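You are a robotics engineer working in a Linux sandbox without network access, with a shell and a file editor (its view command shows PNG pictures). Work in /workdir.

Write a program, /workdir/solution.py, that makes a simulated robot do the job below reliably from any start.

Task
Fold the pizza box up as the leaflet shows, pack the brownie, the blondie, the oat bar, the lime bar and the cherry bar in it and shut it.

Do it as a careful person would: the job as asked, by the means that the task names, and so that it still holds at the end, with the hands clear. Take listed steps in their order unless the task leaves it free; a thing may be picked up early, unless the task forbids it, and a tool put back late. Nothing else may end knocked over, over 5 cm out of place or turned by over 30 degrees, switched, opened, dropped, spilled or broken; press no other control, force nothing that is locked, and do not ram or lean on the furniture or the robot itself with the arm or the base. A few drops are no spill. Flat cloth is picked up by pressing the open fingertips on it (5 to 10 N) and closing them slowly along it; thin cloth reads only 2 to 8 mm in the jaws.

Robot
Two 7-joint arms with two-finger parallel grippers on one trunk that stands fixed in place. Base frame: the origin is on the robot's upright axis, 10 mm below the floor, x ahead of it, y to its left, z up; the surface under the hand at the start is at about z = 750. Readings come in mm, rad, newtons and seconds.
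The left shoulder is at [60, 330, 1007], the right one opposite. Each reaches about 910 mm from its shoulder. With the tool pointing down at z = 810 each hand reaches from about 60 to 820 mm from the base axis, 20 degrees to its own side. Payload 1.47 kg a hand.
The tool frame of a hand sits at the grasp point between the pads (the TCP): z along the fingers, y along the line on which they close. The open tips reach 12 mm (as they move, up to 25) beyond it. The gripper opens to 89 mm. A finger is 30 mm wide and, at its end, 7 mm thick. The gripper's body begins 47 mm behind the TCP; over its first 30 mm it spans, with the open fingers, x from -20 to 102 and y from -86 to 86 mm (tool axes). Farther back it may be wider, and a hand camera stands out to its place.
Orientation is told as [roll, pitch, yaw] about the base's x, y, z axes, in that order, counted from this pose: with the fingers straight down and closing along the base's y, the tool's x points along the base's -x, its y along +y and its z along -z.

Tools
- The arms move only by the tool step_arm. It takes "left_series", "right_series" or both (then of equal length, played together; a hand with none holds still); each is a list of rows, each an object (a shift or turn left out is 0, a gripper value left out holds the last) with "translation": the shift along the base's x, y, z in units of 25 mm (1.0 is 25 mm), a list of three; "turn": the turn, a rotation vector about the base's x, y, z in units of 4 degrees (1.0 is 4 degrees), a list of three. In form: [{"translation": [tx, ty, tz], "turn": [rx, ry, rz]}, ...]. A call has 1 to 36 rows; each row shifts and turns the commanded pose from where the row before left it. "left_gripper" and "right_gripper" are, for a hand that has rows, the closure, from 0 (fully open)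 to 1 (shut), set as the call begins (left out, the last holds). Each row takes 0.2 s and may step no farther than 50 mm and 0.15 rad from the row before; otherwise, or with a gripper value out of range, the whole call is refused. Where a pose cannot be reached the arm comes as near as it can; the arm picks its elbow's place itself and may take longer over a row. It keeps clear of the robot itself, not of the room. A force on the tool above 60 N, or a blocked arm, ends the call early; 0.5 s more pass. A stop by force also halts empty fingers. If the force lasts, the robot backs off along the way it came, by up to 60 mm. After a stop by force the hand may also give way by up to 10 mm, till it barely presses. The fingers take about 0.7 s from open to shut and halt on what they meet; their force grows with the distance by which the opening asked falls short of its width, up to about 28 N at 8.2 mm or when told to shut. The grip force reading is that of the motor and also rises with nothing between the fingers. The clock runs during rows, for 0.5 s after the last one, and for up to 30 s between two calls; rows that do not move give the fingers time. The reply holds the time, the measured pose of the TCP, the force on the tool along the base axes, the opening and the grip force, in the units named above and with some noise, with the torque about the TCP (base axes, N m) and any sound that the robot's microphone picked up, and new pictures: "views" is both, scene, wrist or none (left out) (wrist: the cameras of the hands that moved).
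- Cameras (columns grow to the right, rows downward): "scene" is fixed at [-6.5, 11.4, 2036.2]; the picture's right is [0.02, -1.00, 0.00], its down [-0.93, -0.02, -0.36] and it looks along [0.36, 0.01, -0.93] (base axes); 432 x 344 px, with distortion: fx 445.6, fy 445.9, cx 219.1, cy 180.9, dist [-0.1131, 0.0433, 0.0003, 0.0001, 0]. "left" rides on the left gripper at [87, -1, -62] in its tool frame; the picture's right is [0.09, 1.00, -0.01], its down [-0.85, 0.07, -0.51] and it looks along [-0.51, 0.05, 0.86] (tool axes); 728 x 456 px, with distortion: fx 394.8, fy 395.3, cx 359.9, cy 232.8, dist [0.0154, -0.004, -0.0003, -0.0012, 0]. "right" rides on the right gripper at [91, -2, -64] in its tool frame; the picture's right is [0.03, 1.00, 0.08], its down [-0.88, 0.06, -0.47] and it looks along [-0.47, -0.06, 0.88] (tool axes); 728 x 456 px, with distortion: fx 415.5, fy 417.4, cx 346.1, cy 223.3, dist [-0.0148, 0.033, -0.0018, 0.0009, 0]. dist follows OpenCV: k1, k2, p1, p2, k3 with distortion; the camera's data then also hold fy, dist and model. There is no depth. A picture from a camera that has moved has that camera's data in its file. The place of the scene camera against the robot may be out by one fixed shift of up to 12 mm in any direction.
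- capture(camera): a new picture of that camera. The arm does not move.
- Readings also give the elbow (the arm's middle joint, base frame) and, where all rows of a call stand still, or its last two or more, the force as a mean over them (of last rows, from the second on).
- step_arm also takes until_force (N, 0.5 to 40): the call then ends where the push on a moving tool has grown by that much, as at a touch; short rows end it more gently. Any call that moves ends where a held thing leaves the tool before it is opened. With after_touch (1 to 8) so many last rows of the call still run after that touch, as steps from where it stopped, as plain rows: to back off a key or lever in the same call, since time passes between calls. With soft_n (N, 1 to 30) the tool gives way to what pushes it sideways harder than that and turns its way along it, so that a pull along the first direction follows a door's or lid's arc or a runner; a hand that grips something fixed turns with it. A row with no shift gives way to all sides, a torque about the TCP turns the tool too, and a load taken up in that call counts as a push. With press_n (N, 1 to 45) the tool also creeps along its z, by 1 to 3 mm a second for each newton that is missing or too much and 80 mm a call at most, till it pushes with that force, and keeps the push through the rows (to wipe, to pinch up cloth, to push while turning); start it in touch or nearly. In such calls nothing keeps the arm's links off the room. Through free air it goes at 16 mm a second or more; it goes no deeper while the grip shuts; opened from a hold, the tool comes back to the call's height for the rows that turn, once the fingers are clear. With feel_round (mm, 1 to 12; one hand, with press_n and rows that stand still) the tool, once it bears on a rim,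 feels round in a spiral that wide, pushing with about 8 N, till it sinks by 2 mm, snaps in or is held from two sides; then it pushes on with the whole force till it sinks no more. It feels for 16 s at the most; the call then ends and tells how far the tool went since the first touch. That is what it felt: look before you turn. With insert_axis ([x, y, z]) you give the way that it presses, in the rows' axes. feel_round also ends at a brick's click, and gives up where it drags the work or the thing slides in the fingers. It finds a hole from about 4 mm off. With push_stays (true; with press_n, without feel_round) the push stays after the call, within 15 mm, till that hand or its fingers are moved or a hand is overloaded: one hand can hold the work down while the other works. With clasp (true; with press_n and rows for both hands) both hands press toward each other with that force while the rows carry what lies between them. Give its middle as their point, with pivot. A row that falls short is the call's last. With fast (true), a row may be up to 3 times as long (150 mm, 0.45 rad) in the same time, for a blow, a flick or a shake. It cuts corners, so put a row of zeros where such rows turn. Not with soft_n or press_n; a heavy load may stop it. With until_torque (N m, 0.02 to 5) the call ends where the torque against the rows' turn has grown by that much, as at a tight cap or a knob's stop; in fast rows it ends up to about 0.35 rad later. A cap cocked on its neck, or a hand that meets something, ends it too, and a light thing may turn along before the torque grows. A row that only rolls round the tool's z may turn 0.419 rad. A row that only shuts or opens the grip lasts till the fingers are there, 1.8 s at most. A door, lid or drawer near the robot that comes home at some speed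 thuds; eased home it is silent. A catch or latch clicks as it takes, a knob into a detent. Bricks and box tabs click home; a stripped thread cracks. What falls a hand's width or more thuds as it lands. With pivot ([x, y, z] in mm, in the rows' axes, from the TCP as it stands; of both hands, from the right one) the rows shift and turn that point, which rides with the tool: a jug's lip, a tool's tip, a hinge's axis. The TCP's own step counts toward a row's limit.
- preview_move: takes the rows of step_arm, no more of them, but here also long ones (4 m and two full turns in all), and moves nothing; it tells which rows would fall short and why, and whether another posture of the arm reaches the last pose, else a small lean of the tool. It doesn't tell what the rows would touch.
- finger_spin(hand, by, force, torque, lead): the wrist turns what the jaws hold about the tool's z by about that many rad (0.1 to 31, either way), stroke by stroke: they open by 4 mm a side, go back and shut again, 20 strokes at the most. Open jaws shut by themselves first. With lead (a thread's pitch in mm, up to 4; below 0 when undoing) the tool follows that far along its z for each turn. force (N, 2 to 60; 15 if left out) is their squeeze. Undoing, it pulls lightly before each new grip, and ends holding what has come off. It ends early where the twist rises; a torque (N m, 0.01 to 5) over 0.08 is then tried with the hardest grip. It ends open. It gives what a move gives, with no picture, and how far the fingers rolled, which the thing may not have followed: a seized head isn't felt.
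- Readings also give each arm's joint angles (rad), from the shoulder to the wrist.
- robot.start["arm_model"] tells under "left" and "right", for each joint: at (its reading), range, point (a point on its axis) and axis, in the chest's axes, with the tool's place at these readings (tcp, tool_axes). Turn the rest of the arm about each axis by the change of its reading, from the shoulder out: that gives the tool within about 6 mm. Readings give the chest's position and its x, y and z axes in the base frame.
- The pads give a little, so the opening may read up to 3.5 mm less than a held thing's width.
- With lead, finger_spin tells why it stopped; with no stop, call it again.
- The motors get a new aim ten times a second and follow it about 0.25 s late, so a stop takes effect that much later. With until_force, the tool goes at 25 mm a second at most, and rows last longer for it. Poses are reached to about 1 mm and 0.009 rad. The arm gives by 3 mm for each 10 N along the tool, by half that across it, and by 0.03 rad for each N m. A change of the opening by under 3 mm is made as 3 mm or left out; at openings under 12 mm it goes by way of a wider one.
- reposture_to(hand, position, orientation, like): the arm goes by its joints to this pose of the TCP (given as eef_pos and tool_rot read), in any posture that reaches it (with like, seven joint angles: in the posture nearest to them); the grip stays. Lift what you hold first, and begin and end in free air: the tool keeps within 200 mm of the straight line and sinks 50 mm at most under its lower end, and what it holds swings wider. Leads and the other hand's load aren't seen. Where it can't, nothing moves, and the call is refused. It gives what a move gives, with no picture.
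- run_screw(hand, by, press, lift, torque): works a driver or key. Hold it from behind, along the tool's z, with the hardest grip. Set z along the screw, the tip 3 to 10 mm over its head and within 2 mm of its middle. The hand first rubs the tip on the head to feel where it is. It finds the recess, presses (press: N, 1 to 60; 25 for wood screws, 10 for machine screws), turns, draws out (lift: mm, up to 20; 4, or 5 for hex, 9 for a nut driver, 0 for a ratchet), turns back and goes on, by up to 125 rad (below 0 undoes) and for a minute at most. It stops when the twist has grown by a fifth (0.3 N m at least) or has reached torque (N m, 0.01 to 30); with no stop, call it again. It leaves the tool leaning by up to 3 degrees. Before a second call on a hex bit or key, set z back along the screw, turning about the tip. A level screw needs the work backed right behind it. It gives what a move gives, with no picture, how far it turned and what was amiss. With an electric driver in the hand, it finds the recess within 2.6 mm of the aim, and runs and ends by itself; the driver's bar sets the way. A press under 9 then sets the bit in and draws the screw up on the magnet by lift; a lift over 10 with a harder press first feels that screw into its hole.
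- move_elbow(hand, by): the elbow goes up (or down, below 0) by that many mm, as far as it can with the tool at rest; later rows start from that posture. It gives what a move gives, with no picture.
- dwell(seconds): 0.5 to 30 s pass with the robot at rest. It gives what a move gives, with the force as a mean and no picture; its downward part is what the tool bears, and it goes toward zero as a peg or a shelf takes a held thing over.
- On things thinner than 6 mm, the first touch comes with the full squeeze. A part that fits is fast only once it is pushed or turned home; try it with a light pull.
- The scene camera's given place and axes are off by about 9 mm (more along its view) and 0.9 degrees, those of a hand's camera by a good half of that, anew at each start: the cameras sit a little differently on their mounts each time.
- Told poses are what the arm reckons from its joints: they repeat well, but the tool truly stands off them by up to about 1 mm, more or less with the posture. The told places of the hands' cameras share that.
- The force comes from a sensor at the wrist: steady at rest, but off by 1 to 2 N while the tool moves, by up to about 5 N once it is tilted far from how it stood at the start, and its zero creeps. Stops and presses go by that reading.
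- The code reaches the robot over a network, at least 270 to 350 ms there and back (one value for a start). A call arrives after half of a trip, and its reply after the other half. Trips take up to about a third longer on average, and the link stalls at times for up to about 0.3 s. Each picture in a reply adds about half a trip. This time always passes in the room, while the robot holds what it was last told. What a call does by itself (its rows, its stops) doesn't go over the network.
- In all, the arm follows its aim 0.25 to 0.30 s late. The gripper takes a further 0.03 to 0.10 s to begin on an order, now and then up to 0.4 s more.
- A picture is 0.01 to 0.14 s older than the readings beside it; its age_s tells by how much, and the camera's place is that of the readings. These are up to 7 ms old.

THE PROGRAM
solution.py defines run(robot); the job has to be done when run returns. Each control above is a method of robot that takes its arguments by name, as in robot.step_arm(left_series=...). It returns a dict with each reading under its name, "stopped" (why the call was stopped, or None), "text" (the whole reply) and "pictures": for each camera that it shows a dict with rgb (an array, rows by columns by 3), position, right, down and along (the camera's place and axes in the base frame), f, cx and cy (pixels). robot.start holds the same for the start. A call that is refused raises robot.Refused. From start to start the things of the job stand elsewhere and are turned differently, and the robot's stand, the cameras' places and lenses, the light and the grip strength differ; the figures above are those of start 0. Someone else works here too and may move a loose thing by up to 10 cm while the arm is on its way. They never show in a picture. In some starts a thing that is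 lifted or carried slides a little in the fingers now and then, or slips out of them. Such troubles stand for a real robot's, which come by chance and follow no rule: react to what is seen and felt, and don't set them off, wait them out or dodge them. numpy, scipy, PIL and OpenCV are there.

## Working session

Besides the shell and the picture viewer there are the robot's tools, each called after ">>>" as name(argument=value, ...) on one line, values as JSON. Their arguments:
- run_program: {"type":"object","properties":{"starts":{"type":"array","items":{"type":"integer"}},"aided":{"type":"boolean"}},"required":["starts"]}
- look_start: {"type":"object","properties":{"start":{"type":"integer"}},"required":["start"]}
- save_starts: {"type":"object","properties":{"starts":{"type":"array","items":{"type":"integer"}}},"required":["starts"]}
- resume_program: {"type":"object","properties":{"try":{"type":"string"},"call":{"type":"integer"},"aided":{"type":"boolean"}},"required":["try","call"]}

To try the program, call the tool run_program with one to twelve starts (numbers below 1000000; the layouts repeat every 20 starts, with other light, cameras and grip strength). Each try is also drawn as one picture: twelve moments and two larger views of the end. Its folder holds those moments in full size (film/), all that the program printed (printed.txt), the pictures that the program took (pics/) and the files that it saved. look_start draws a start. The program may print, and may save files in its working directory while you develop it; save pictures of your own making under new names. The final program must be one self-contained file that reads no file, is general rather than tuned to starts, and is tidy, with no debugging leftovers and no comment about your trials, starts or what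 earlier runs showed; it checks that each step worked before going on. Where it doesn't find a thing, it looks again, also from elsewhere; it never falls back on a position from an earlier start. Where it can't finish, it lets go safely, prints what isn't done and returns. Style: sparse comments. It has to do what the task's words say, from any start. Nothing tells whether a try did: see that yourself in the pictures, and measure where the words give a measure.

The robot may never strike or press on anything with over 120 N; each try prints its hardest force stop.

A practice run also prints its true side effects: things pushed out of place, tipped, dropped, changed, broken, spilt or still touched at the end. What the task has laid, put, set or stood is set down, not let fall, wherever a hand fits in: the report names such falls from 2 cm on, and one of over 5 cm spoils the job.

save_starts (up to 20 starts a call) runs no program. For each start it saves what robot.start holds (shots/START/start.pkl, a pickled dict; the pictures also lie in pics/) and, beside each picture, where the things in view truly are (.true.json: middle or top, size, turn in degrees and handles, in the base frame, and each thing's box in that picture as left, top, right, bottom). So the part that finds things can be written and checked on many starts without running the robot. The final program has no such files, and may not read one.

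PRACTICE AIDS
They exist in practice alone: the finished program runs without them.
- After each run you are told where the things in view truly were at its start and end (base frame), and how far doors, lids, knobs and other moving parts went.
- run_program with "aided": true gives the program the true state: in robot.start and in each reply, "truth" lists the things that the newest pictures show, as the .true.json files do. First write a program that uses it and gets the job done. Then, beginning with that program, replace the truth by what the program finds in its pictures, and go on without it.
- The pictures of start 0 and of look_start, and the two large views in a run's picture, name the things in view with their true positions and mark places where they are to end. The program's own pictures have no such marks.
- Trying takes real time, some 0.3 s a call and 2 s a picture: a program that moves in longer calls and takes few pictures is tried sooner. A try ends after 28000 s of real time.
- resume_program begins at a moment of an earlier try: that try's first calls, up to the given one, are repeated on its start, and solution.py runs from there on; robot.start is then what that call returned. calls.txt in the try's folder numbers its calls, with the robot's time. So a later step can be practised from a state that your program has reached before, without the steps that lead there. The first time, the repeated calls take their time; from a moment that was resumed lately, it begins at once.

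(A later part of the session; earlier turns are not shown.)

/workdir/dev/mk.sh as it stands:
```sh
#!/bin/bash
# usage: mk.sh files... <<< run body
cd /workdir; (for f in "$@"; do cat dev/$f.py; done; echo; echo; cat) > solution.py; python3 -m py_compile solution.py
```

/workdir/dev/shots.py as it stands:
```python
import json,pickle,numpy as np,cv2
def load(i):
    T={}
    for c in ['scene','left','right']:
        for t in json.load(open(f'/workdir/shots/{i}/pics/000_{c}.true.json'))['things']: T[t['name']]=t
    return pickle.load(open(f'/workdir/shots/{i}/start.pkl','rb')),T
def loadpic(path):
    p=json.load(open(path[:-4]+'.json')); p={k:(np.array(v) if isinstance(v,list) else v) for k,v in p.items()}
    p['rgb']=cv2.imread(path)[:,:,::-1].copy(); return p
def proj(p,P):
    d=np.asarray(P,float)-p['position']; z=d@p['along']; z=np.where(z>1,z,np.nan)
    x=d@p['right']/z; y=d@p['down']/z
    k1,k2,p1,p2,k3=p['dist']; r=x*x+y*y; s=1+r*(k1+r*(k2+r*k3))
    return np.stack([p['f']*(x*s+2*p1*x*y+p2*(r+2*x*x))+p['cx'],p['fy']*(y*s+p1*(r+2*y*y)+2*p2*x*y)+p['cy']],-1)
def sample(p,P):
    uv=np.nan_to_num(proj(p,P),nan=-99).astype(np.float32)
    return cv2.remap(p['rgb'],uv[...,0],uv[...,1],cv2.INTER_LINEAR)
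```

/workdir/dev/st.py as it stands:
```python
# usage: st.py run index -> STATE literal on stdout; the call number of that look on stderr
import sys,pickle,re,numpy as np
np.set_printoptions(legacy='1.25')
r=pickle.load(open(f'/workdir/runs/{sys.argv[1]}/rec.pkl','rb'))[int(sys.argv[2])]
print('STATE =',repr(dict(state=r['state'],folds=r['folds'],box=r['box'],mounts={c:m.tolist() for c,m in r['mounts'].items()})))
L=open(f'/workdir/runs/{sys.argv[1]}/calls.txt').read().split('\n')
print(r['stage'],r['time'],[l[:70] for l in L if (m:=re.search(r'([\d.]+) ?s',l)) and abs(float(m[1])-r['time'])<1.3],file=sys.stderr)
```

View /workdir/runs/113_start106/film.png

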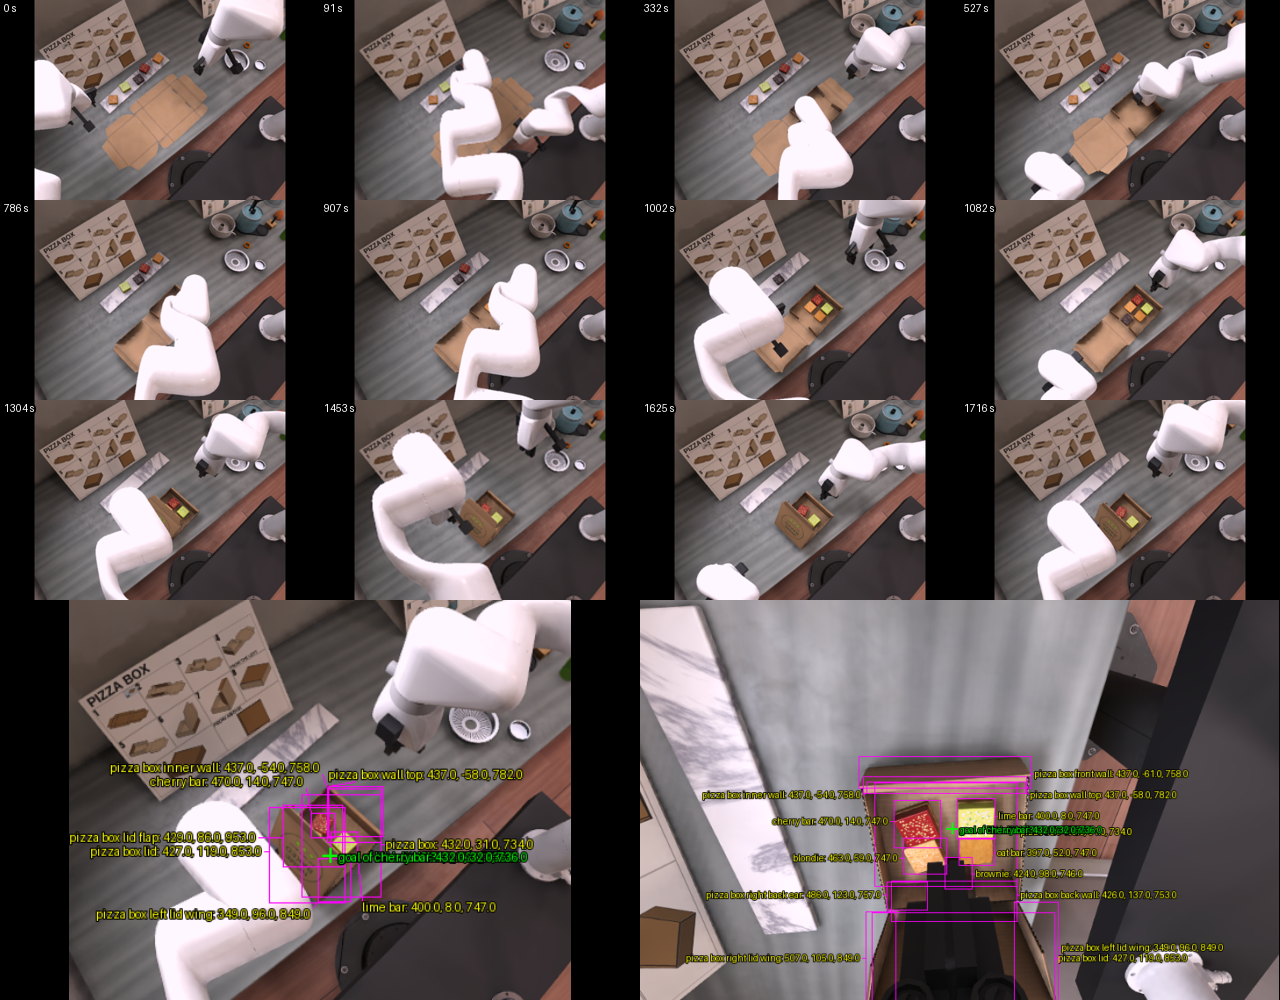

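```bash
cd /workdir; cp solution.py dev/final_113.py; ls runs/113_start106; ls runs/113_start106/pics | wc -l; tail -5 runs/113_start106/calls.txt | cut -c1-400; cat dev/aid.py dev/dbg.py dev/mka.sh dev/res.sh
```

```text
calls.txt
film
film.png
pics
printed.txt
solution.py
364
723 1703.2 s capture
724 1711.9 s step_arm
725 1713.1 s step_arm
726 1714.2 s step_arm
727 1716.2 s step_arm

import pickle, traceback
REC = []
say = print
LOG = open('log.txt', 'w')
def print(*a, **k): say(*a, **k, file=LOG, flush=True)
def squash(r):
    r = {k: v for k, v in r.items() if k not in ('text', 'arm_model')}
    r['pictures'] = {c: dict(p, rgb=cv2.imencode('.png', p['rgb'])[1]) for c, p in r['pictures'].items()}
    return r

HEARD = []
class Spy:
    def __init__(self, robot): self.r = robot
    def __getattr__(self, k):
        f = getattr(self.r, k)
        if k not in ('step_arm', 'dwell', 'reposture_to'): return f
        def g(**kw):
            r = f(**kw); HEARD.extend(l for l in r['text'].split('\n') if 'heard' in l)
            if r['left_elbow'][1] > 368: HEARD.append('ELBOW %d' % r['left_elbow'][1])
            return r
        return g

class Dev(Job):
    def __init__(self, robot): super().__init__(Spy(robot))
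    cheat = False; stage = ''; T = {}; quiet = ()
    def look(self, cameras=None, tray=None):
        rs = [(c, {**self.arms.last, **self.robot.capture(camera=c)}) for c in cameras or self.cameras]
        self.T = {t['name']: t for c, r in rs for t in r.get('truth') or []}
        REC.append(dict(stage=self.stage, shots=[(c, squash(r)) for c, r in rs], T=self.T, mounts=dict(self.mounts), folds=dict(self.folds),
                        box=self.box and (*self.box.origin, self.box.yaw, self.box.mirror), state=self.state(), time=self.arms.last['time_s']))
        return [View(c, r, self.mounts[c], tray) for c, r in rs]
    def state(self):
        f = lambda F: F and (*F.origin, F.yaw, F.mirror)
        b = lambda B: B and (*B.place, B.frame.yaw, tuple(B.size))
        return dict(goal=f(self.goal), leaflet=f(self.leaflet), slab=b(self.slab), packed=[b(x) for x in self.packed], cameras=self.cameras, springy=self.springy)
    def locate(self, *free, **kw):
        before, folds = self.box, dict(self.folds)
        try: out = super().locate(*free, **kw)
        except Failure: print('  L%d lost %.2f' % (len(REC) - 1, self.match)); raise
        finally: REC[-1]['free'] = free
        G = true_frame(self.T, self.box.origin[2])
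        print('  L%d t=%.0f ok %.2f' % (len(REC) - 1, self.arms.last['time_s'], self.match), 'moved %.1f' % apart(before, self.box),
              G and 'err %s %.1f' % (G.local(self.box.origin)[:2], self.box.yaw - G.yaw), self.changes(), *['%s:%.0f' % (''.join(w[0] for w in n.split()), self.folds[n]) for n in free + ('lid',) * ('back' in free) + ('back',) * ('lid' in free)])
        self.seen = dict(self.folds)
        if self.cheat:
            self.folds = folds
            if G and apart(G, self.box) > 3: self.box = G
        return out
    def truly(self, *names):
        print('  seen', {n: round(self.seen[n], 1) for n in names})
        return [self.told[dict(back='bw', lid='lid')[n]] for n in names]
    told = {}
    def changes(self):
        now = {s: self.T['pizza box ' + n]['now'] for n, s in SHORT.items() if 'pizza box ' + n in self.T}
        new = {s: v for s, v in now.items() if abs(v - self.told.get(s, 0)) > 1.5}
        self.told = {**self.told, **new}
        return ' '.join('%s=%.0f' % kv for kv in new.items())
    def note(self, tag, look=False, bar=None):
        a, F = self.arms, self.box
        if look: self.look()
        elif bar is None and not tag.startswith('grip') and 'truth' in self.robot.start: self.T = truth(self.robot, [self.front if tag in ('nudged', 'raised', 'over', 'low', 'home', 'latched', 'half', 'in', 'gape 6', 'away') else self.rear])
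        if bar is not None:
            T = [t for n, t in self.T.items() if not n.startswith('pizza')]
            t = min(T, key=lambda t: np.linalg.norm(bar.place[:2] - t['centre'][:2])) if T else None
            print(' ', tag, F.local(bar.place), 'q %.2f' % bar.quality, t and (t['name'], bar.place[:2] - t['centre'][:2], round(wrap(bar.frame.yaw - t['yaw'], 90)), bar.size[::2] - t['size'][::2]))
        elif tag == 'nudged' and self.T: G = true_frame(self.T); print('  nudged', G and (G.local(F.origin)[:2], round(F.yaw - G.yaw, 1)))
        elif tag.startswith('grip'): print('  ', tag, end='')
        else: print(' ', tag, *['%s F%s' % (F.local(a.tip(h)), np.int32(np.round(a.force(h) @ F.axes))) for h in (self.front, self.rear) if F.local(a.tip(h))[2] < 85 or np.linalg.norm(a.force(h)) > 2.5], self.changes(), HEARD[:] or ''); HEARD.clear()

def dev_run(job, first=0, last=99, tries=None):
    for title, step in STEPS[first:last + 1]:
        for attempt in range(tries or ATTEMPTS):
            job.stage = step; print(step, attempt or '')
            try:
                if attempt: job.recover(attempt)
                job.make_room()
                getattr(job, step)(attempt)
                if step == 'survey' and job.T:
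                    G = true_frame(job.T); print('  err', G.local(job.box.origin), job.cameras, 'slab', job.slab.place, job.slab.size, round(job.slab.quality, 2), 'goal', job.goal.origin, job.goal.yaw, 'leaflet', job.leaflet.origin[0], job.leaflet.yaw)
                break
            except Exception as e:
                say('FAILED', step, attempt, repr(e)[:110]); print('FAILED', repr(e)[:150], [(f.name, f.lineno) for f in traceback.extract_tb(e.__traceback__)][1:-2], [l[:400] for l in job.arms.last['text'].split('\n') if 'reach' in l]); job.note('failed', True)
                if not isinstance(e, (Failure, job.robot.Refused)): attempt = 99; break
        else: attempt = 99
        if attempt == 99: say('GAVE UP'); job.withdraw(); break
    else: say('DONE')
    pickle.dump(REC, open('rec.pkl', 'wb'))


def restore(robot, r):
    j = Dev(robot); a = j.arms; s = r['state']
    a.aim = {h: a.aim[h] - a.give(h, a.force(h)) for h in HANDS}
    j.mounts = {c: vec(*m, 0, 0)[:8] for c, m in r['mounts'].items()}; j.folds = dict(r['folds']); j.box = Frame(*r['box'])
    j.front, j.rear = HANDS[::-j.box.mirror]; a.level = j.box.origin[2]
    j.springy = s.get('springy', ())
    j.goal, j.leaflet, j.slab, j.cameras = Frame(*s.get('goal', r['box'])), Frame(*s['leaflet']), Block(*s['slab']), s['cameras']
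    for b in s['packed']: j.count_in(Block(*b))
    return j



np.set_printoptions(precision=1, suppress=True, linewidth=200)
PIV = {'back wall': (0, 91.5), 'front wall': (0, -91.5), 'left side': (-86.5, 0), 'right side': (86.5, 0)}
PIV2 = {'lid': (0, 139.7), 'lid flap': (0, 313), 'left lid wing': (-81.7, 226.5), 'right lid wing': (81.7, 226.5)}
SHORT = {'left side': 'Ls', 'right side': 'Rs', 'left front ear': 'Lfe', 'right front ear': 'Rfe', 'left back ear': 'Lbe', 'right back ear': 'Rbe', 'front wall': 'fw', 'wall top': 'wt',
         'inner wall': 'iw', 'back wall': 'bw', 'lid': 'lid', 'left lid wing': 'Lw', 'right lid wing': 'Rw', 'lid flap': 'fl'}

def truth(robot, cams=('scene',)):
    T = {}
    for c in cams:
        for t in robot.capture(camera=c).get('truth') or []: T[t['name']] = t
    return T

def angles(T):
    return ' '.join('%s=%.1f' % (s, T['pizza box ' + n]['now']) for n, s in SHORT.items() if 'pizza box ' + n in T and abs(T['pizza box ' + n]['now']) > .7)

def true_frame(T, z=None):
    A = []; B = []
    if 'pizza box' in T: A.append((0, 0)); B.append(T['pizza box']['centre'][:2])
    piv = dict(PIV)
    if abs(T.get('pizza box back wall', {}).get('now', 9)) < 2 and abs(T.get('pizza box lid', {}).get('now', 9)) < 2: piv.update(PIV2)
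    for n, q in piv.items():
        if 'pizza box ' + n in T: A.append(q); B.append(T['pizza box ' + n]['pivot'][:2])
    if len(A) < 2: return None
    A = np.array(A, float); B = np.array(B, float)
    a = (A - A.mean(0)) @ [1, 1j]; b = (B - B.mean(0)) @ [1, 1j]
    w = np.angle((b * a.conj()).sum())
    c = B.mean(0) @ [1, 1j] - np.exp(1j * w) * (A.mean(0) @ [1, 1j])
    w = np.degrees(w)
    return Frame(c.real, c.imag, T['pizza box']['foot_top_z'][0] if z is None else z, wrap(w, 180), 1 if abs(w) < 90 else -1)

def preview(a, hand, *poses):
    rows = []; here = a.aim[hand]
    for pose in poses:
        n = int(abs(pose[5] - here[5]) // 90 + 1)
        for p in [here + (pose - here) * i / n for i in range(1, n + 1)]:
            rows.append({'translation': ((p[:3] - here[:3]) / 25).tolist(), 'turn': (Rotation.from_matrix(axes_of(p) @ axes_of(here).T).as_rotvec(degrees=True) / 4).tolist()}); here = p
    return a.robot.preview_move(**{hand + '_series': rows})

#!/bin/bash
cd /workdir; dev/mk.sh core model view see bars spot scene fold pack main dbg aid
#!/bin/bash
# usage: res.sh RUN look first [last] (0 survey 1 crease_sides 2 sides 3 ears 4 crease_front 5 lock 6 crease_wings 7 back 8 flap 9 wings 10-14 bars 15 shut)
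cd /workdir
(python3 dev/st.py $1 $2; echo "def run(robot): dev_run(restore(robot, STATE), $3, ${4:-99})") | dev/mka.sh
```

```bash
cd /workdir; ls runs/113_start106/pics | tail -90 | grep png | tr '\n' ' '; echo; awk '$2>1040 && $2<1330' runs/113_start106/calls.txt | awk '{printf "%s:%s:%s ", $1,$2,substr($4,1,3)}'; echo; cat runs/113_start106/pics/$(ls runs/113_start106/pics | grep json | tail -1) | head -c 900; cat dev/st.py dev/show.py dev/lab.py
```

```text
529_right.png 530_scene.png 531_right.png 538_left.png 539_right.png 540_scene.png 568_left.png 569_right.png 570_scene.png 580_left.png 581_right.png 582_scene.png 590_left.png 591_right.png 592_scene.png 620_left.png 621_right.png 622_scene.png 624_left.png 625_right.png 626_scene.png 637_left.png 638_right.png 639_scene.png 645_left.png 646_right.png 647_scene.png 675_left.png 676_right.png 677_scene.png 685_left.png 686_right.png 687_scene.png 714_left.png 715_right.png 716_scene.png 726_left.png 727_right.png 728_scene.png 734_left.png 735_right.png 736_scene.png 763_left.png 764_right.png 765_scene.png 
477:1040.5:ste 478:1042.9:ste 479:1049.1:ste 480:1049.4:cap 481:1049.8:cap 482:1050.3:cap 483:1053.1:ste 484:1055.6:ste 485:1056.8:ste 486:1058.4:ste 487:1059.9:ste 488:1061.3:ste 489:1061.6:cap 490:1062.0:cap 491:1062.5:cap 492:1063.2:cap 493:1069.9:ste 494:1071.1:rep 495:1072.3:rep 496:1078.0:ste 497:1079.3:rep 498:1080.8:ste 499:1081.1:cap 500:1081.5:cap 501:1082.0:cap 502:1094.7:ste 503:1097.3:ste 504:1098.4:ste 505:1100.2:ste 506:1102.2:ste 507:1103.8:ste 508:1108.0:ste 509:1116.1:ste 510:1117.3:ste 511:1119.2:ste 512:1123.2:ste 513:1124.8:ste 514:1126.0:ste 515:1128.0:ste 516:1130.8:ste 517:1132.2:ste 518:1134.2:ste 519:1136.8:ste 520:1138.4:ste 521:1143.2:dwe 522:1147.2:ste 523:1149.3:ste 524:1151.7:ste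 525:1156.3:ste 526:1157.9:ste 527:1159.5:ste 528:1159.8:cap 529:1160.2:cap 530:1160.7:cap 531:1179.7:ste 532:1181.7:ste 533:1182.8:ste 534:1184.0:ste 535:1192.1:ste 536:1193.1:ste 537:1194.4:rep 538:1196.1:rep 539:1197.1:ste 540:1197.4:cap 541:1197.9:cap 542:1198.3:cap 543:1213.2:ste 544:1214.7:rep 545:1216.4:rep 546:1222.1:ste 547:1223.3:rep 548:1224.6:rep 549:1226.0:ste 550:1226.3:cap 551:1226.7:cap 552:1227.2:cap 553:1239.1:ste 554:1241.7:ste 555:1242.7:ste 556:1244.6:ste 557:1246.6:ste 558:1248.0:ste 559:1252.3:ste 560:1260.4:ste 561:1261.6:ste 562:1263.4:ste 563:1267.5:ste 564:1268.9:ste 565:1270.1:ste 566:1272.2:ste 567:1275.0:ste 568:1276.4:ste 569:1278.2:ste 570:1280.7:ste 571:1282.3:ste 572:1287.1:dwe 573:1291.1:ste 574:1293.1:ste 575:1295.6:ste 576:1300.2:ste 577:1301.8:ste 578:1303.3:ste 579:1303.5:cap 580:1304.0:cap 581:1304.4:cap 582:1321.5:ste 583:1321.8:cap 584:1322.3:cap 585:1322.7:cap 
{"position": [303.9, 222.9, 1654.8], "right": [-0.6649, -0.7469, 0.0], "down": [-0.6975, 0.621, -0.3575], "along": [0.2671, -0.2377, -0.9339], "f": 340.1, "cx": 204.0, "cy": 173.6, "fy": 341.1, "dist": [-0.0868, 0.0148, -0.0017, 0.0006, 0], "model": "radial", "age_s": 0.105}# usage: st.py run index -> STATE literal on stdout; the call number of that look on stderr
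import sys,pickle,re,numpy as np
np.set_printoptions(legacy='1.25')
r=pickle.load(open(f'/workdir/runs/{sys.argv[1]}/rec.pkl','rb'))[int(sys.argv[2])]
print('STATE =',repr(dict(state=r['state'],folds=r['folds'],box=r['box'],mounts={c:m.tolist() for c,m in r['mounts'].items()})))
L=open(f'/workdir/runs/{sys.argv[1]}/calls.txt').read().split('\n')
print(r['stage'],r['time'],[l[:70] for l in L if (m:=re.search(r'([\d.]+) ?s',l)) and abs(float(m[1])-r['time'])<1.3],file=sys.stderr)
# usage: show.py run:look[:cams] ... draws the outline at the TRUE folds (red = no edge there)
exec(open('/workdir/dev/lab.py').read())
def true_folds(r,mirror):
    T=r['T']; f=dict(r['folds'])
    m={'front':'front wall','top':'wall top','inner':'inner wall','back':'back wall','lid':'lid','flap':'lid flap'}
    for at,lr in zip(('near','far'),('left','right')[::mirror]):
        m.update({at+' side':lr+' side',at+' front ear':lr+' front ear',at+' back ear':lr+' back ear',at+' wing':lr+' lid wing'})
    for k,v in m.items():
        if 'pizza box '+v in T: f[k]=T['pizza box '+v]['now']
    return f
if __name__=='__main__':
    ims=[]
    for a in sys.argv[1:]:
        run,i,*c=a.split(':'); r=recs('/workdir/runs/'+run)[int(i)]; G=true_frame(r['T'],r['box'][2]); f=true_folds(r,G.mirror)
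        print(a,{k:round(v) for k,v in f.items() if abs(v-r['folds'][k])>3})
        for v in views_of(r):
            if v.camera[0] in (c[0] if c else 'lr'):
                o=Outline(v,G,f); o.measure(G,f,3.0); o.matched=o.sharp; ims.append(draw(o,G,f,0.8 if v.camera!='scene' else 1.06))
    sheet(ims,2)
import sys,pickle,glob,time; sys.path.insert(0,'/workdir/dev')
from shots import load
import os
for _f in ('core','dbg','model','view','see','bars','spot'):
    if os.path.exists(f'/workdir/dev/{_f}.py'): exec(compile(open(f'/workdir/dev/{_f}.py').read(),_f,'exec'))
def recs(path): return pickle.load(open(path+'/rec.pkl','rb'))
def tru(r): return {t['name']:t for t in r.get('truth') or []}
NAMES=('brownie','blondie','oat bar','lime bar','cherry bar')
def shot(i):
    s,T=load(i); F=true_frame(T); F.origin[2]-=.3; M=pickle.load(open('/workdir/dev/mounts.pkl','rb'))[i]
    for k in range(i%20,80,20):
        for n,t in load(k)[1].items(): T.setdefault(n,t)
    return [View(c,s,np.r_[M[c],0,0][:8]) for c in ('left','right','scene')],F,T
def draw(o,F,folds,scale=1):
    im=np.uint8(o.view.picture['rgb'])[:,:,::-1].copy()
    im=cv2.resize(im,None,fx=scale,fy=scale,interpolation=cv2.INTER_AREA if scale<1 else cv2.INTER_CUBIC)
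    m=getattr(o,'matched',np.ones(len(o.flat),bool))
    for p,k in zip(o.view.project(o.points(F,folds)),m): cv2.circle(im,tuple(np.int32(((p+.5)*scale-.5)*8)),9,(255,0,0) if k else (0,0,255),-1,cv2.LINE_AA,3)
    return im if o.view.camera=='scene' else im[::-1,::-1]
def sheet(ims,cols,path='/workdir/v/b.png'):
    W=max(i.shape[1] for i in ims);H=max(i.shape[0] for i in ims)
    ims=[cv2.copyMakeBorder(np.ascontiguousarray(i),0,H-i.shape[0],0,W-i.shape[1],0) for i in ims]
    while len(ims)%cols: ims.append(np.zeros_like(ims[0]))
    cv2.imwrite(path,np.vstack([np.hstack(ims[i:i+cols]) for i in range(0,len(ims),cols)]))
def views_of(r,mounts=None):
    out=[]
    for c,s in r['shots']:
        s=dict(s,pictures={k:dict(p,rgb=cv2.imdecode(p['rgb'],1)) for k,p in s['pictures'].items()})
        out.append(View(c,s,np.r_[(mounts or r['mounts'])[c],0,0][:8]))
    return out
```

```bash
cd /workdir && ls runs/113_start104/pics | tail -90 | grep png | tr '\n' ' '; echo; awk '$2>1090 && $2<1330' runs/113_start104/calls.txt | awk '{printf "%s:%s:%s ", $1,$2,substr($4,1,3)}'
```

```text
528_scene.png 535_left.png 536_right.png 537_scene.png 538_left.png 542_left.png 543_right.png 544_scene.png 547_left.png 548_right.png 549_scene.png 565_left.png 566_right.png 567_scene.png 574_left.png 575_right.png 576_scene.png 577_left.png 584_left.png 585_right.png 586_scene.png 609_left.png 610_right.png 611_scene.png 618_left.png 619_right.png 620_scene.png 642_left.png 643_right.png 644_scene.png 650_left.png 651_right.png 652_scene.png 674_left.png 675_right.png 676_scene.png 684_left.png 685_right.png 686_scene.png 708_left.png 709_right.png 710_scene.png 718_left.png 719_right.png 720_scene.png 
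496:1090.8:ste 497:1091.1:cap 498:1091.5:cap 499:1092.0:cap 500:1092.7:cap 501:1101.3:ste 502:1102.8:rep 503:1103.9:rep 504:1104.2:cap 505:1104.7:cap 506:1105.1:cap 507:1115.5:ste 508:1118.1:ste 509:1118.4:cap 510:1118.9:cap 511:1119.3:cap 512:1121.9:ste 513:1124.8:ste 514:1126.0:ste 515:1127.1:ste 516:1128.3:ste 517:1129.9:ste 518:1131.5:ste 519:1132.5:ste 520:1133.6:ste 521:1135.2:ste 522:1136.4:ste 523:1137.5:ste 524:1138.5:ste 525:1141.2:ste 526:1148.4:ste 527:1148.7:cap 528:1149.2:cap 529:1149.6:cap 530:1151.9:ste 531:1154.0:ste 532:1155.3:ste 533:1156.9:ste 534:1158.4:ste 535:1160.0:ste 536:1160.2:cap 537:1160.7:cap 538:1161.2:cap 539:1161.9:cap 540:1168.3:ste 541:1169.6:rep 542:1170.8:rep 543:1176.6:ste 544:1177.9:rep 545:1179.4:ste 546:1179.7:cap 547:1180.1:cap 548:1180.6:cap 549:1192.2:ste 550:1194.8:ste 551:1195.9:ste 552:1198.0:ste 553:1200.1:ste 554:1201.6:ste 555:1205.9:ste 556:1214.0:ste 557:1215.2:ste 558:1217.2:ste 559:1221.2:ste 560:1222.7:ste 561:1223.7:ste 562:1227.8:ste 563:1228.9:ste 564:1232.7:ste 565:1240.8:ste 566:1241.9:ste 567:1243.0:rep 568:1244.7:rep 569:1245.7:ste 570:1246.0:cap 571:1246.5:cap 572:1246.9:cap 573:1263.2:ste 574:1264.9:rep 575:1270.6:ste 576:1271.8:rep 577:1273.2:rep 578:1274.6:ste 579:1274.9:cap 580:1275.4:cap 581:1275.8:cap 582:1287.3:ste 583:1290.0:ste 584:1291.0:ste 585:1292.9:ste 586:1294.9:ste 587:1296.4:ste 588:1300.6:ste 589:1308.7:ste 590:1310.0:ste 591:1311.8:ste 592:1315.9:ste 593:1317.3:ste 594:1318.4:ste 595:1322.4:ste 596:1323.5:ste 597:1327.3:ste 
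```

```bash
cd /workdir && cat > dev/pics.py <<'EOF'
import sys,cv2,numpy as np
run=sys.argv[1]; ims=[]
for n in sys.argv[2:]:
    im=cv2.imread(f'/workdir/runs/{run}/pics/{n}.png'); s=600/im.shape[1]
    im=cv2.resize(im,None,fx=s,fy=s); im=im[:380] if im.shape[0]>=380 else cv2.copyMakeBorder(im,0,380-im.shape[0],0,0,0)
    cv2.putText(im,n,(5,20),0,.6,(0,0,255),2); ims.append(im[:,:600])
while len(ims)%2: ims.append(np.zeros_like(ims[0]))
cv2.imwrite('/workdir/v/b.png',np.vstack([np.hstack(ims[i:i+2]) for i in range(0,len(ims),2)]))
EOF
python3 dev/pics.py 113_start106 538_left 539_right 568_left 569_right
```

```text
(no output)
```

View /workdir/v/b.png

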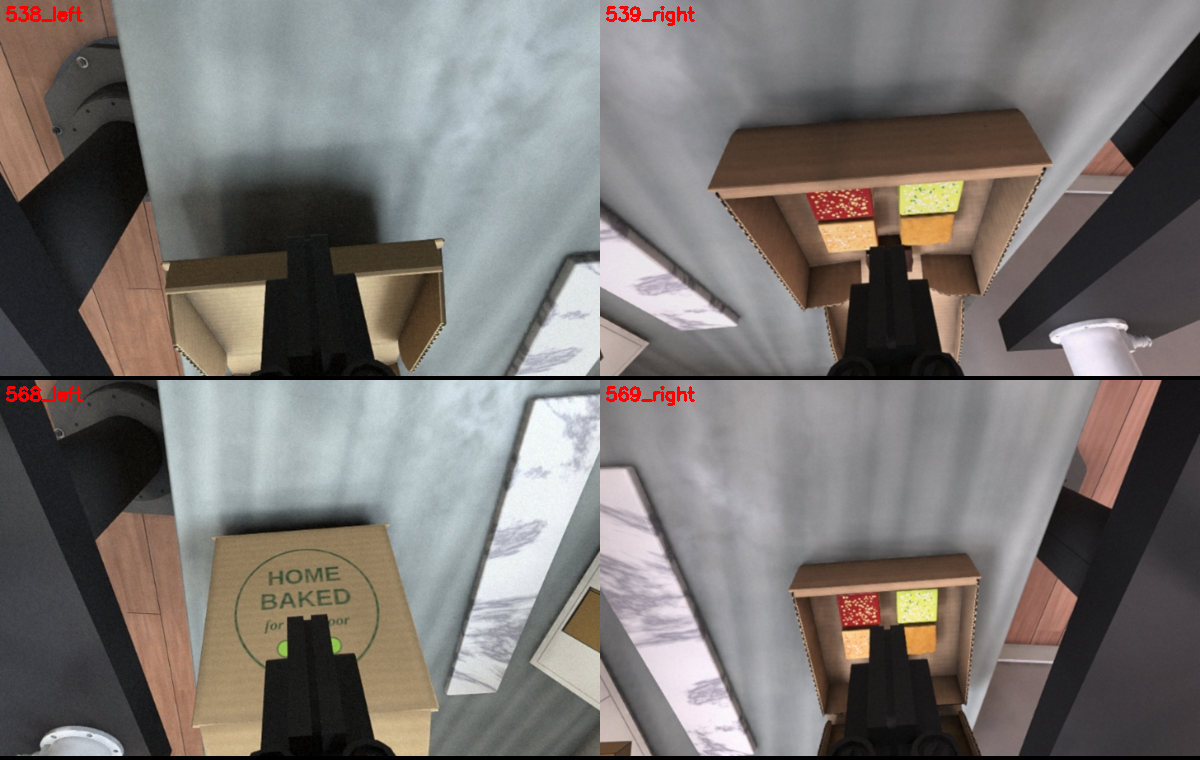

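```bash
cd /workdir && echo 'def run(robot): dev_run(Dev(robot), tries=2)' | dev/mka.sh; sed -n '/^shut_lid/,$p' runs/112_start5/log.txt | cut -c1-200 | sed 's/  */ /g';  sed -n '/^shut_lid/,$p' runs/112_start21/log.txt | cut -c1-200 | sed 's/  */ /g'
```

```text
shut_lid 
 L55 t=1235 ok 0.64 moved 2.3 err [0.5 1.5] -0.2 l:15 b:0
 nudged (array([ 0.7, -0.5]), np.float64(-0.0))
 under [ -2.5 -100.4 46.6] F[-2 1 20] [ -2.8 313.9 29.3] F[0 0 0] 
 lid 50 [ -2.3 -100.6 46.6] F[-1 1 20] bw=91 lid=48 
 ridge [ -2.3 -100.3 44.2] F[0 0 0] [-3.3 87.6 53.1] F[-1 -1 17] lid=68 
 ridge [ -0.4 -117.3 52. ] F[0 0 0] [-3.4 89.6 52.5] F[ 0 1 40] bw=87 lid=75 
 half [ 0.1 -106. 59.2] F[ 0 -1 0] [-3.4 90.2 52.4] F[ 0 3 40] Lbe=92 Rbe=93 fl=74 
 in [ -0.2 -93.1 55.4] F[-2 -2 0] [-3.4 90.5 52.5] F[-1 4 42] fl=92 
 gape 6 [ 0.8 -92.9 56.1] F[ 0 -2 -1] [-3.4 88.2 50.5] F[ 0 5 40] Lbe=90 Rbe=90 lid=88 fl=90 
 away [-3.5 87.8 50.3] F[ 0 4 39] 
 home [-3.9 84.3 50.1] F[ 2 4 42] bw=90 lid=92 
 off [-1.9 86.6 69.3] F[0 0 0] bw=88 lid=95 fl=85 
 pressed [ 0.5 -55. 45.7] F[0 0 1] 
 L56 t=1322 ok 0.63 moved 3.6 err [-0.7 1. ] -0.2 l:87 b:90
shut_lid 
 L56 t=1185 ok 0.73 moved 1.8 err [-0.7 0.7] -0.4 l:11 b:5
 nudged (array([-1. , -0.6]), np.float64(-0.4))
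 under [ -2.6 -100.4 46.1] F[-2 -2 20] [ -0.2 312.3 29.4] F[-1 -2 -1] 
 lid 50 [ -2.5 -100.4 46. ] F[-1 -2 19] bw=91 lid=49 
 ridge [ -2.1 -99.8 44.1] F[-1 -1 0] [-0.2 86.8 53.5] F[-2 0 17] lid=67 
 ridge [ -0.2 -117.5 50.8] F[-1 0 0] [-0.5 87.7 52.1] F[ 2 0 37] lid=71 
 half [ -0.4 -105.6 58.6] F[ 0 -2 -1] [-0.6 88.2 52.3] F[ 1 1 38] fl=81 
 in [ -0.5 -93.4 55.2] F[-1 -3 0] [-0.7 88.3 52.3] F[ 1 2 39] fl=99 
 gape 6 [ -1.2 -95. 54. ] F[-1 -6 -2] [-1. 88.1 50.6] F[ 2 6 37] lid=83 fl=97 
 away [-2. 86.6 50.1] F[ 1 2 36] lid=86 fl=94 
 home [-3.6 83.3 50.6] F[-1 3 41] lid=91 fl=89 
 off [-0.3 84.4 70.1] F[-1 -1 -1] Lbe=92 Rbe=92 bw=88 lid=94 fl=85 
 pressed [ -0.6 -55.4 45.6] F[-1 0 0] 
 L57 t=1270 ok 0.84 moved 4.6 err [-0.3 1.3] -0.4 l:99 b:82
```

>>> run_program(starts=[104,106,101], aided=true)

```text
start 104: the program ran to its end; ended at 1161 s after 573 calls; force stops 0; side effects: none; picture: runs/114_start104/film.png
truly, at the start (base frame, mm): pizza box middle [467.0, -139.0, 741.0], turned 6.0 degrees; brownie middle [702.0, 136.0, 762.0], turned -11.0 degrees; pizza box inside top [467.0, -137.0, 742.0], turned 6.0 degrees; blondie middle [706.0, -161.0, 762.0], turned -38.0 degrees; oat bar middle [693.0, -96.0, 762.0], turned 16.0 degrees; lime bar middle [695.0, -16.0, 762.0], turned 156.0 degrees; cherry bar middle [703.0, 58.0, 762.0], turned 120.0 degrees; pizza box left front ear middle [370.0, -267.0, 741.0], turned to -0.0 degrees (shut 90.0, open 0.0); pizza box front wall middle [480.0, -254.0, 741.0], turned to -0.0 degrees (shut 90.0, open 0.0); pizza box left side middle [357.0, -150.0, 741.0], turned to 0.0 degrees (shut 90.0, open 0.0); pizza box wall top middle [482.0, -281.0, 741.0], turned to -0.0 degrees (shut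 90.0, open 0.0); pizza box inner wall middle [485.0, -308.0, 741.0], turned to 0.0 degrees (shut 90.0, open 0.0); pizza box left lid wing middle [343.0, 79.0, 741.0], turned to 0.0 degrees (shut 90.0, open 0.0); pizza box lid middle [443.0, 86.0, 741.0], turned to 0.0 degrees (shut 90.0, open 0.0); pizza box lid flap middle [432.0, 192.0, 741.0], turned to 0.0 degrees (shut 90.0, open 0.0); pizza box right front ear middle [590.0, -244.0, 741.0], turned to -0.0 degrees (shut 90.0, open 0.0)
truly, at the end (base frame, mm): pizza box inside top [424.0, -42.0, 742.0], turned 2.0 degrees; pizza box wall top middle [427.0, -132.0, 789.0], turned to 93.5 degrees (shut 90.0, open 0.0); pizza box front wall middle [427.0, -135.0, 765.0], turned to 89.4 degrees (shut 90.0, open 0.0); pizza box inner wall middle [427.0, -128.0, 765.0], turned to 85.6 degrees (shut 90.0, open 0.0); pizza box lid flap middle [426.0, -124.0, 763.0], turned to 85.2 degrees (shut 90.0, open 0.0); pizza box lid middle [423.0, -36.0, 785.0], turned to 94.5 degrees (shut 90.0, open 0.0); pizza box right lid wing middle [502.0, -36.0, 767.0], turned to 100.6 degrees (shut 90.0, open 0.0); pizza box left lid wing middle [345.0, -42.0, 767.0], turned to 100.5 degrees (shut 90.0, open 0.0); pizza box right side middle [509.0, -41.0, 765.0], turned to 91.5 degrees (shut 90.0, open 0.0); pizza box left side middle [338.0, -46.0, 765.0], turned to 91.5 degrees (shut 90.0, open 0.0); pizza box back wall middle [420.0, 49.0, 765.0], turned to 87.6 degrees (shut 90.0, open 0.0); pulp strainer middle [440.0, -488.0, 753.0], turned -63.0 degrees; marble slab middle [700.0, -6.0, 745.0], turned -88.0 degrees; spouted juice bowl middle [616.0, -502.0, 768.0], turned -99.0 degrees
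truly, parts that move: pizza box left front ear turns from 90 (shut) to 0 (open) degrees: -0 at the start, -78.9 to 172 on the way, 89.6 at the end; pizza box front wall turns from 90 (shut) to 0 (open) degrees: -0 at the start, -0.1 to 91.1 on the way, 89.4 at the end; pizza box left side turns from 90 (shut) to 0 (open) degrees: 0 at the start, 0 to 161.3 on the way, 91.5 at the end; pizza box wall top turns from 90 (shut) to 0 (open) degrees: -0 at the start, -0 to 95.1 on the way, 93.5 at the end; pizza box inner wall turns from 90 (shut) to 0 (open) degrees: 0 at the start, 0 to 107.7 on the way, 85.6 at the end; pizza box left lid wing turns from 90 (shut) to 0 (open) degrees: 0 at the start, 0 to 171.9 on the way, 100.5 at the end; pizza box lid turns from 90 (shut) to 0 (open) degrees: 0 at the start, -0.3 to 94.5 on the way, 94.5 at the end; pizza box lid flap turns from 90 (shut) to 0 (open) degrees: 0 at the start, 0 to 103.2 on the way, 85.2 at the end
DONE

start 106: the program ran to its end; ended at 1170 s after 580 calls; force stops 0; side effects: none; picture: runs/114_start106/film.png
truly, at the start (base frame, mm): pizza box middle [460.0, -27.0, 734.0], turned 0.0 degrees; brownie middle [668.0, -16.0, 755.0], turned -3.0 degrees; pizza box inside top [460.0, -25.0, 736.0], turned 0.0 degrees; blondie middle [692.0, -168.0, 755.0], turned 16.0 degrees; oat bar middle [666.0, 146.0, 755.0], turned 142.0 degrees; lime bar middle [681.0, 62.0, 756.0], turned 172.0 degrees; cherry bar middle [694.0, -77.0, 756.0], turned 20.0 degrees; pizza box right lid wing middle [563.0, 202.0, 734.0], turned to 0.0 degrees (shut 90.0, open 0.0); pizza box lid flap middle [463.0, 305.0, 734.0], turned to 0.0 degrees (shut 90.0, open 0.0); pizza box lid middle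 [462.0, 199.0, 734.0], turned to 0.0 degrees (shut 90.0, open 0.0); pizza box wall top middle [459.0, -170.0, 734.0], turned to -0.0 degrees (shut 90.0, open 0.0); pizza box front wall middle [459.0, -143.0, 734.0], turned to -0.0 degrees (shut 90.0, open 0.0); pizza box inner wall middle [459.0, -197.0, 734.0], turned to 0.0 degrees (shut 90.0, open 0.0); pizza box left front ear middle [349.0, -144.0, 734.0], turned to -0.0 degrees (shut 90.0, open 0.0); pizza box right back ear middle [572.0, 87.0, 734.0], turned to 0.0 degrees (shut 90.0, open 0.0); pizza box right front ear middle [570.0, -145.0, 734.0], turned to -0.0 degrees (shut 90.0, open 0.0)
truly, at the end (base frame, mm): pizza box middle [428.0, -35.0, 734.0], turned 4.0 degrees; pizza box inside top [428.0, -33.0, 736.0], turned 4.0 degrees; pizza box wall top middle [435.0, -123.0, 782.0], turned to 94.7 degrees (shut 90.0, open 0.0); pizza box front wall middle [435.0, -126.0, 758.0], turned to 89.5 degrees (shut 90.0, open 0.0); pizza box inner wall middle [434.0, -119.0, 758.0], turned to 85.5 degrees (shut 90.0, open 0.0); pizza box lid flap middle [434.0, -115.0, 756.0], turned to 83.9 degrees (shut 90.0, open 0.0); pizza box lid middle [428.0, -28.0, 779.0], turned to 94.6 degrees (shut 90.0, open 0.0); pizza box left lid wing middle [349.0, -36.0, 760.0], turned to 100.2 degrees (shut 90.0, open 0.0); pizza box right lid wing middle [506.0, -24.0, 760.0], turned to 100.2 degrees (shut 90.0, open 0.0); pizza box left side middle [342.0, -41.0, 758.0], turned to 90.9 degrees (shut 90.0, open 0.0); pizza box right side middle [514.0, -28.0, 758.0], turned to 91.5 degrees (shut 90.0, open 0.0); pizza box back wall middle [421.0, 58.0, 758.0], turned to 87.6 degrees (shut 90.0, open 0.0); pulp strainer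 middle [410.0, -476.0, 745.0], turned -91.0 degrees; marble slab middle [678.0, -3.0, 738.0], turned -87.0 degrees
truly, parts that move: pizza box right lid wing turns from 90 (shut) to 0 (open) degrees: 0 at the start, 0 to 172 on the way, 100.2 at the end; pizza box lid flap turns from 90 (shut) to 0 (open) degrees: 0 at the start, 0 to 94.9 on the way, 83.9 at the end; pizza box lid turns from 90 (shut) to 0 (open) degrees: 0 at the start, -0.6 to 94.6 on the way, 94.6 at the end; pizza box wall top turns from 90 (shut) to 0 (open) degrees: -0 at the start, -0 to 95 on the way, 94.7 at the end; pizza box front wall turns from 90 (shut) to 0 (open) degrees: -0 at the start, -0 to 91.3 on the way, 89.5 at the end; pizza box inner wall turns from 90 (shut) to 0 (open) degrees: 0 at the start, 0 to 106.9 on the way, 85.5 at the end; pizza box left front ear turns from 90 (shut) to 0 (open) degrees: -0 at the start, -78.9 to 171.7 on the way, 89.6 at the end; pizza box right back ear turns from 90 (shut) to 0 (open) degrees: 0 at the start, -78.9 to 172 on the way, 89.9 at the end
DONE

start 101: the program ran to its end; ended at 1172 s after 581 calls; force stops 0; side effects: none; picture: runs/114_start101/film.png
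truly, at the start (base frame, mm): pizza box middle [460.0, -171.0, 744.0], turned 29.0 degrees; brownie middle [628.0, -67.0, 766.0], turned 58.0 degrees; pizza box inside top [459.0, -169.0, 745.0], turned 29.0 degrees; blondie middle [602.0, 72.0, 765.0], turned 26.0 degrees; oat bar middle [655.0, -141.0, 765.0], turned 152.0 degrees; lime bar middle [612.0, 2.0, 766.0], turned 169.0 degrees; cherry bar middle [575.0, 146.0, 766.0], turned 109.0 degrees; pizza box left side middle [362.0, -224.0, 744.0], turned to 0.0 degrees (shut 90.0, open 0.0); pizza box back wall middle [404.0, -69.0, 744.0], turned to -0.0 degrees (shut 90.0, open 0.0); pizza box front wall middle [515.0, -272.0, 744.0], turned to -0.0 degrees (shut 90.0, open 0.0); pizza box left back ear middle [307.0, -123.0, 744.0], turned to 0.0 degrees (shut 90.0, open 0.0); pizza box right side middle [557.0, -118.0, 744.0], turned to 0.0 degrees (shut 90.0, open 0.0); pizza box left front ear middle [419.0, -327.0, 744.0], turned to -0.0 degrees (shut 90.0, open 0.0); pizza box wall top middle [528.0, -296.0, 744.0], turned to -0.0 degrees (shut 90.0, open 0.0); pizza box right lid wing middle [438.0, 79.0, 744.0], turned to 0.0 degrees (shut 90.0, open 0.0); pizza box right back ear middle [501.0, -17.0, 744.0], turned to 0.0 degrees (shut 90.0, open 0.0)
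truly, at the end (base frame, mm): pizza box inside top [374.0, -106.0, 745.0], turned 2.0 degrees; pizza box wall top middle [377.0, -196.0, 792.0], turned to 93.6 degrees (shut 90.0, open 0.0); pizza box front wall middle [377.0, -200.0, 768.0], turned to 89.4 degrees (shut 90.0, open 0.0); pizza box inner wall middle [377.0, -193.0, 768.0], turned to 85.5 degrees (shut 90.0, open 0.0); pizza box lid flap middle [377.0, -188.0, 766.0], turned to 85.2 degrees (shut 90.0, open 0.0); pizza box lid middle [374.0, -101.0, 789.0], turned to 94.5 degrees (shut 90.0, open 0.0); pizza box left lid wing middle [296.0, -106.0, 770.0], turned to 100.5 degrees (shut 90.0, open 0.0); pizza box right lid wing middle [453.0, -101.0, 770.0], turned to 100.6 degrees (shut 90.0, open 0.0); pizza box left side middle [288.0, -111.0, 768.0], turned to 91.5 degrees (shut 90.0, open 0.0); pizza box right side middle [460.0, -105.0, 768.0], turned to 91.5 degrees (shut 90.0, open 0.0); pizza box back wall middle [372.0, -15.0, 768.0], turned to 87.7 degrees (shut 90.0, open 0.0); pulp strainer middle [399.0, -541.0, 755.0], turned -63.0 degrees; marble slab middle [614.0, 9.0, 749.0], turned -76.0 degrees
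truly, parts that move: pizza box left side turns from 90 (shut) to 0 (open) degrees: 0 at the start, 0 to 161.7 on the way, 91.5 at the end; pizza box back wall turns from 90 (shut) to 0 (open) degrees: -0 at the start, -0.2 to 90.8 on the way, 87.7 at the end; pizza box front wall turns from 90 (shut) to 0 (open) degrees: -0 at the start, -0 to 91.4 on the way, 89.4 at the end; pizza box left back ear turns from 90 (shut) to 0 (open) degrees: 0 at the start, -78.9 to 168.8 on the way, 92.5 at the end; pizza box right side turns from 90 (shut) to 0 (open) degrees: 0 at the start, 0 to 161.5 on the way, 91.5 at the end; pizza box left front ear turns from 90 (shut) to 0 (open) degrees: -0 at the start, -78.9 to 170 on the way, 89.6 at the end; pizza box wall top turns from 90 (shut) to 0 (open) degrees: -0 at the start, -0 to 95 on the way, 93.6 at the end; pizza box right lid wing turns from 90 (shut) to 0 (open) degrees: 0 at the start, 0 to 172 on the way, 100.6 at the end
DONE
```

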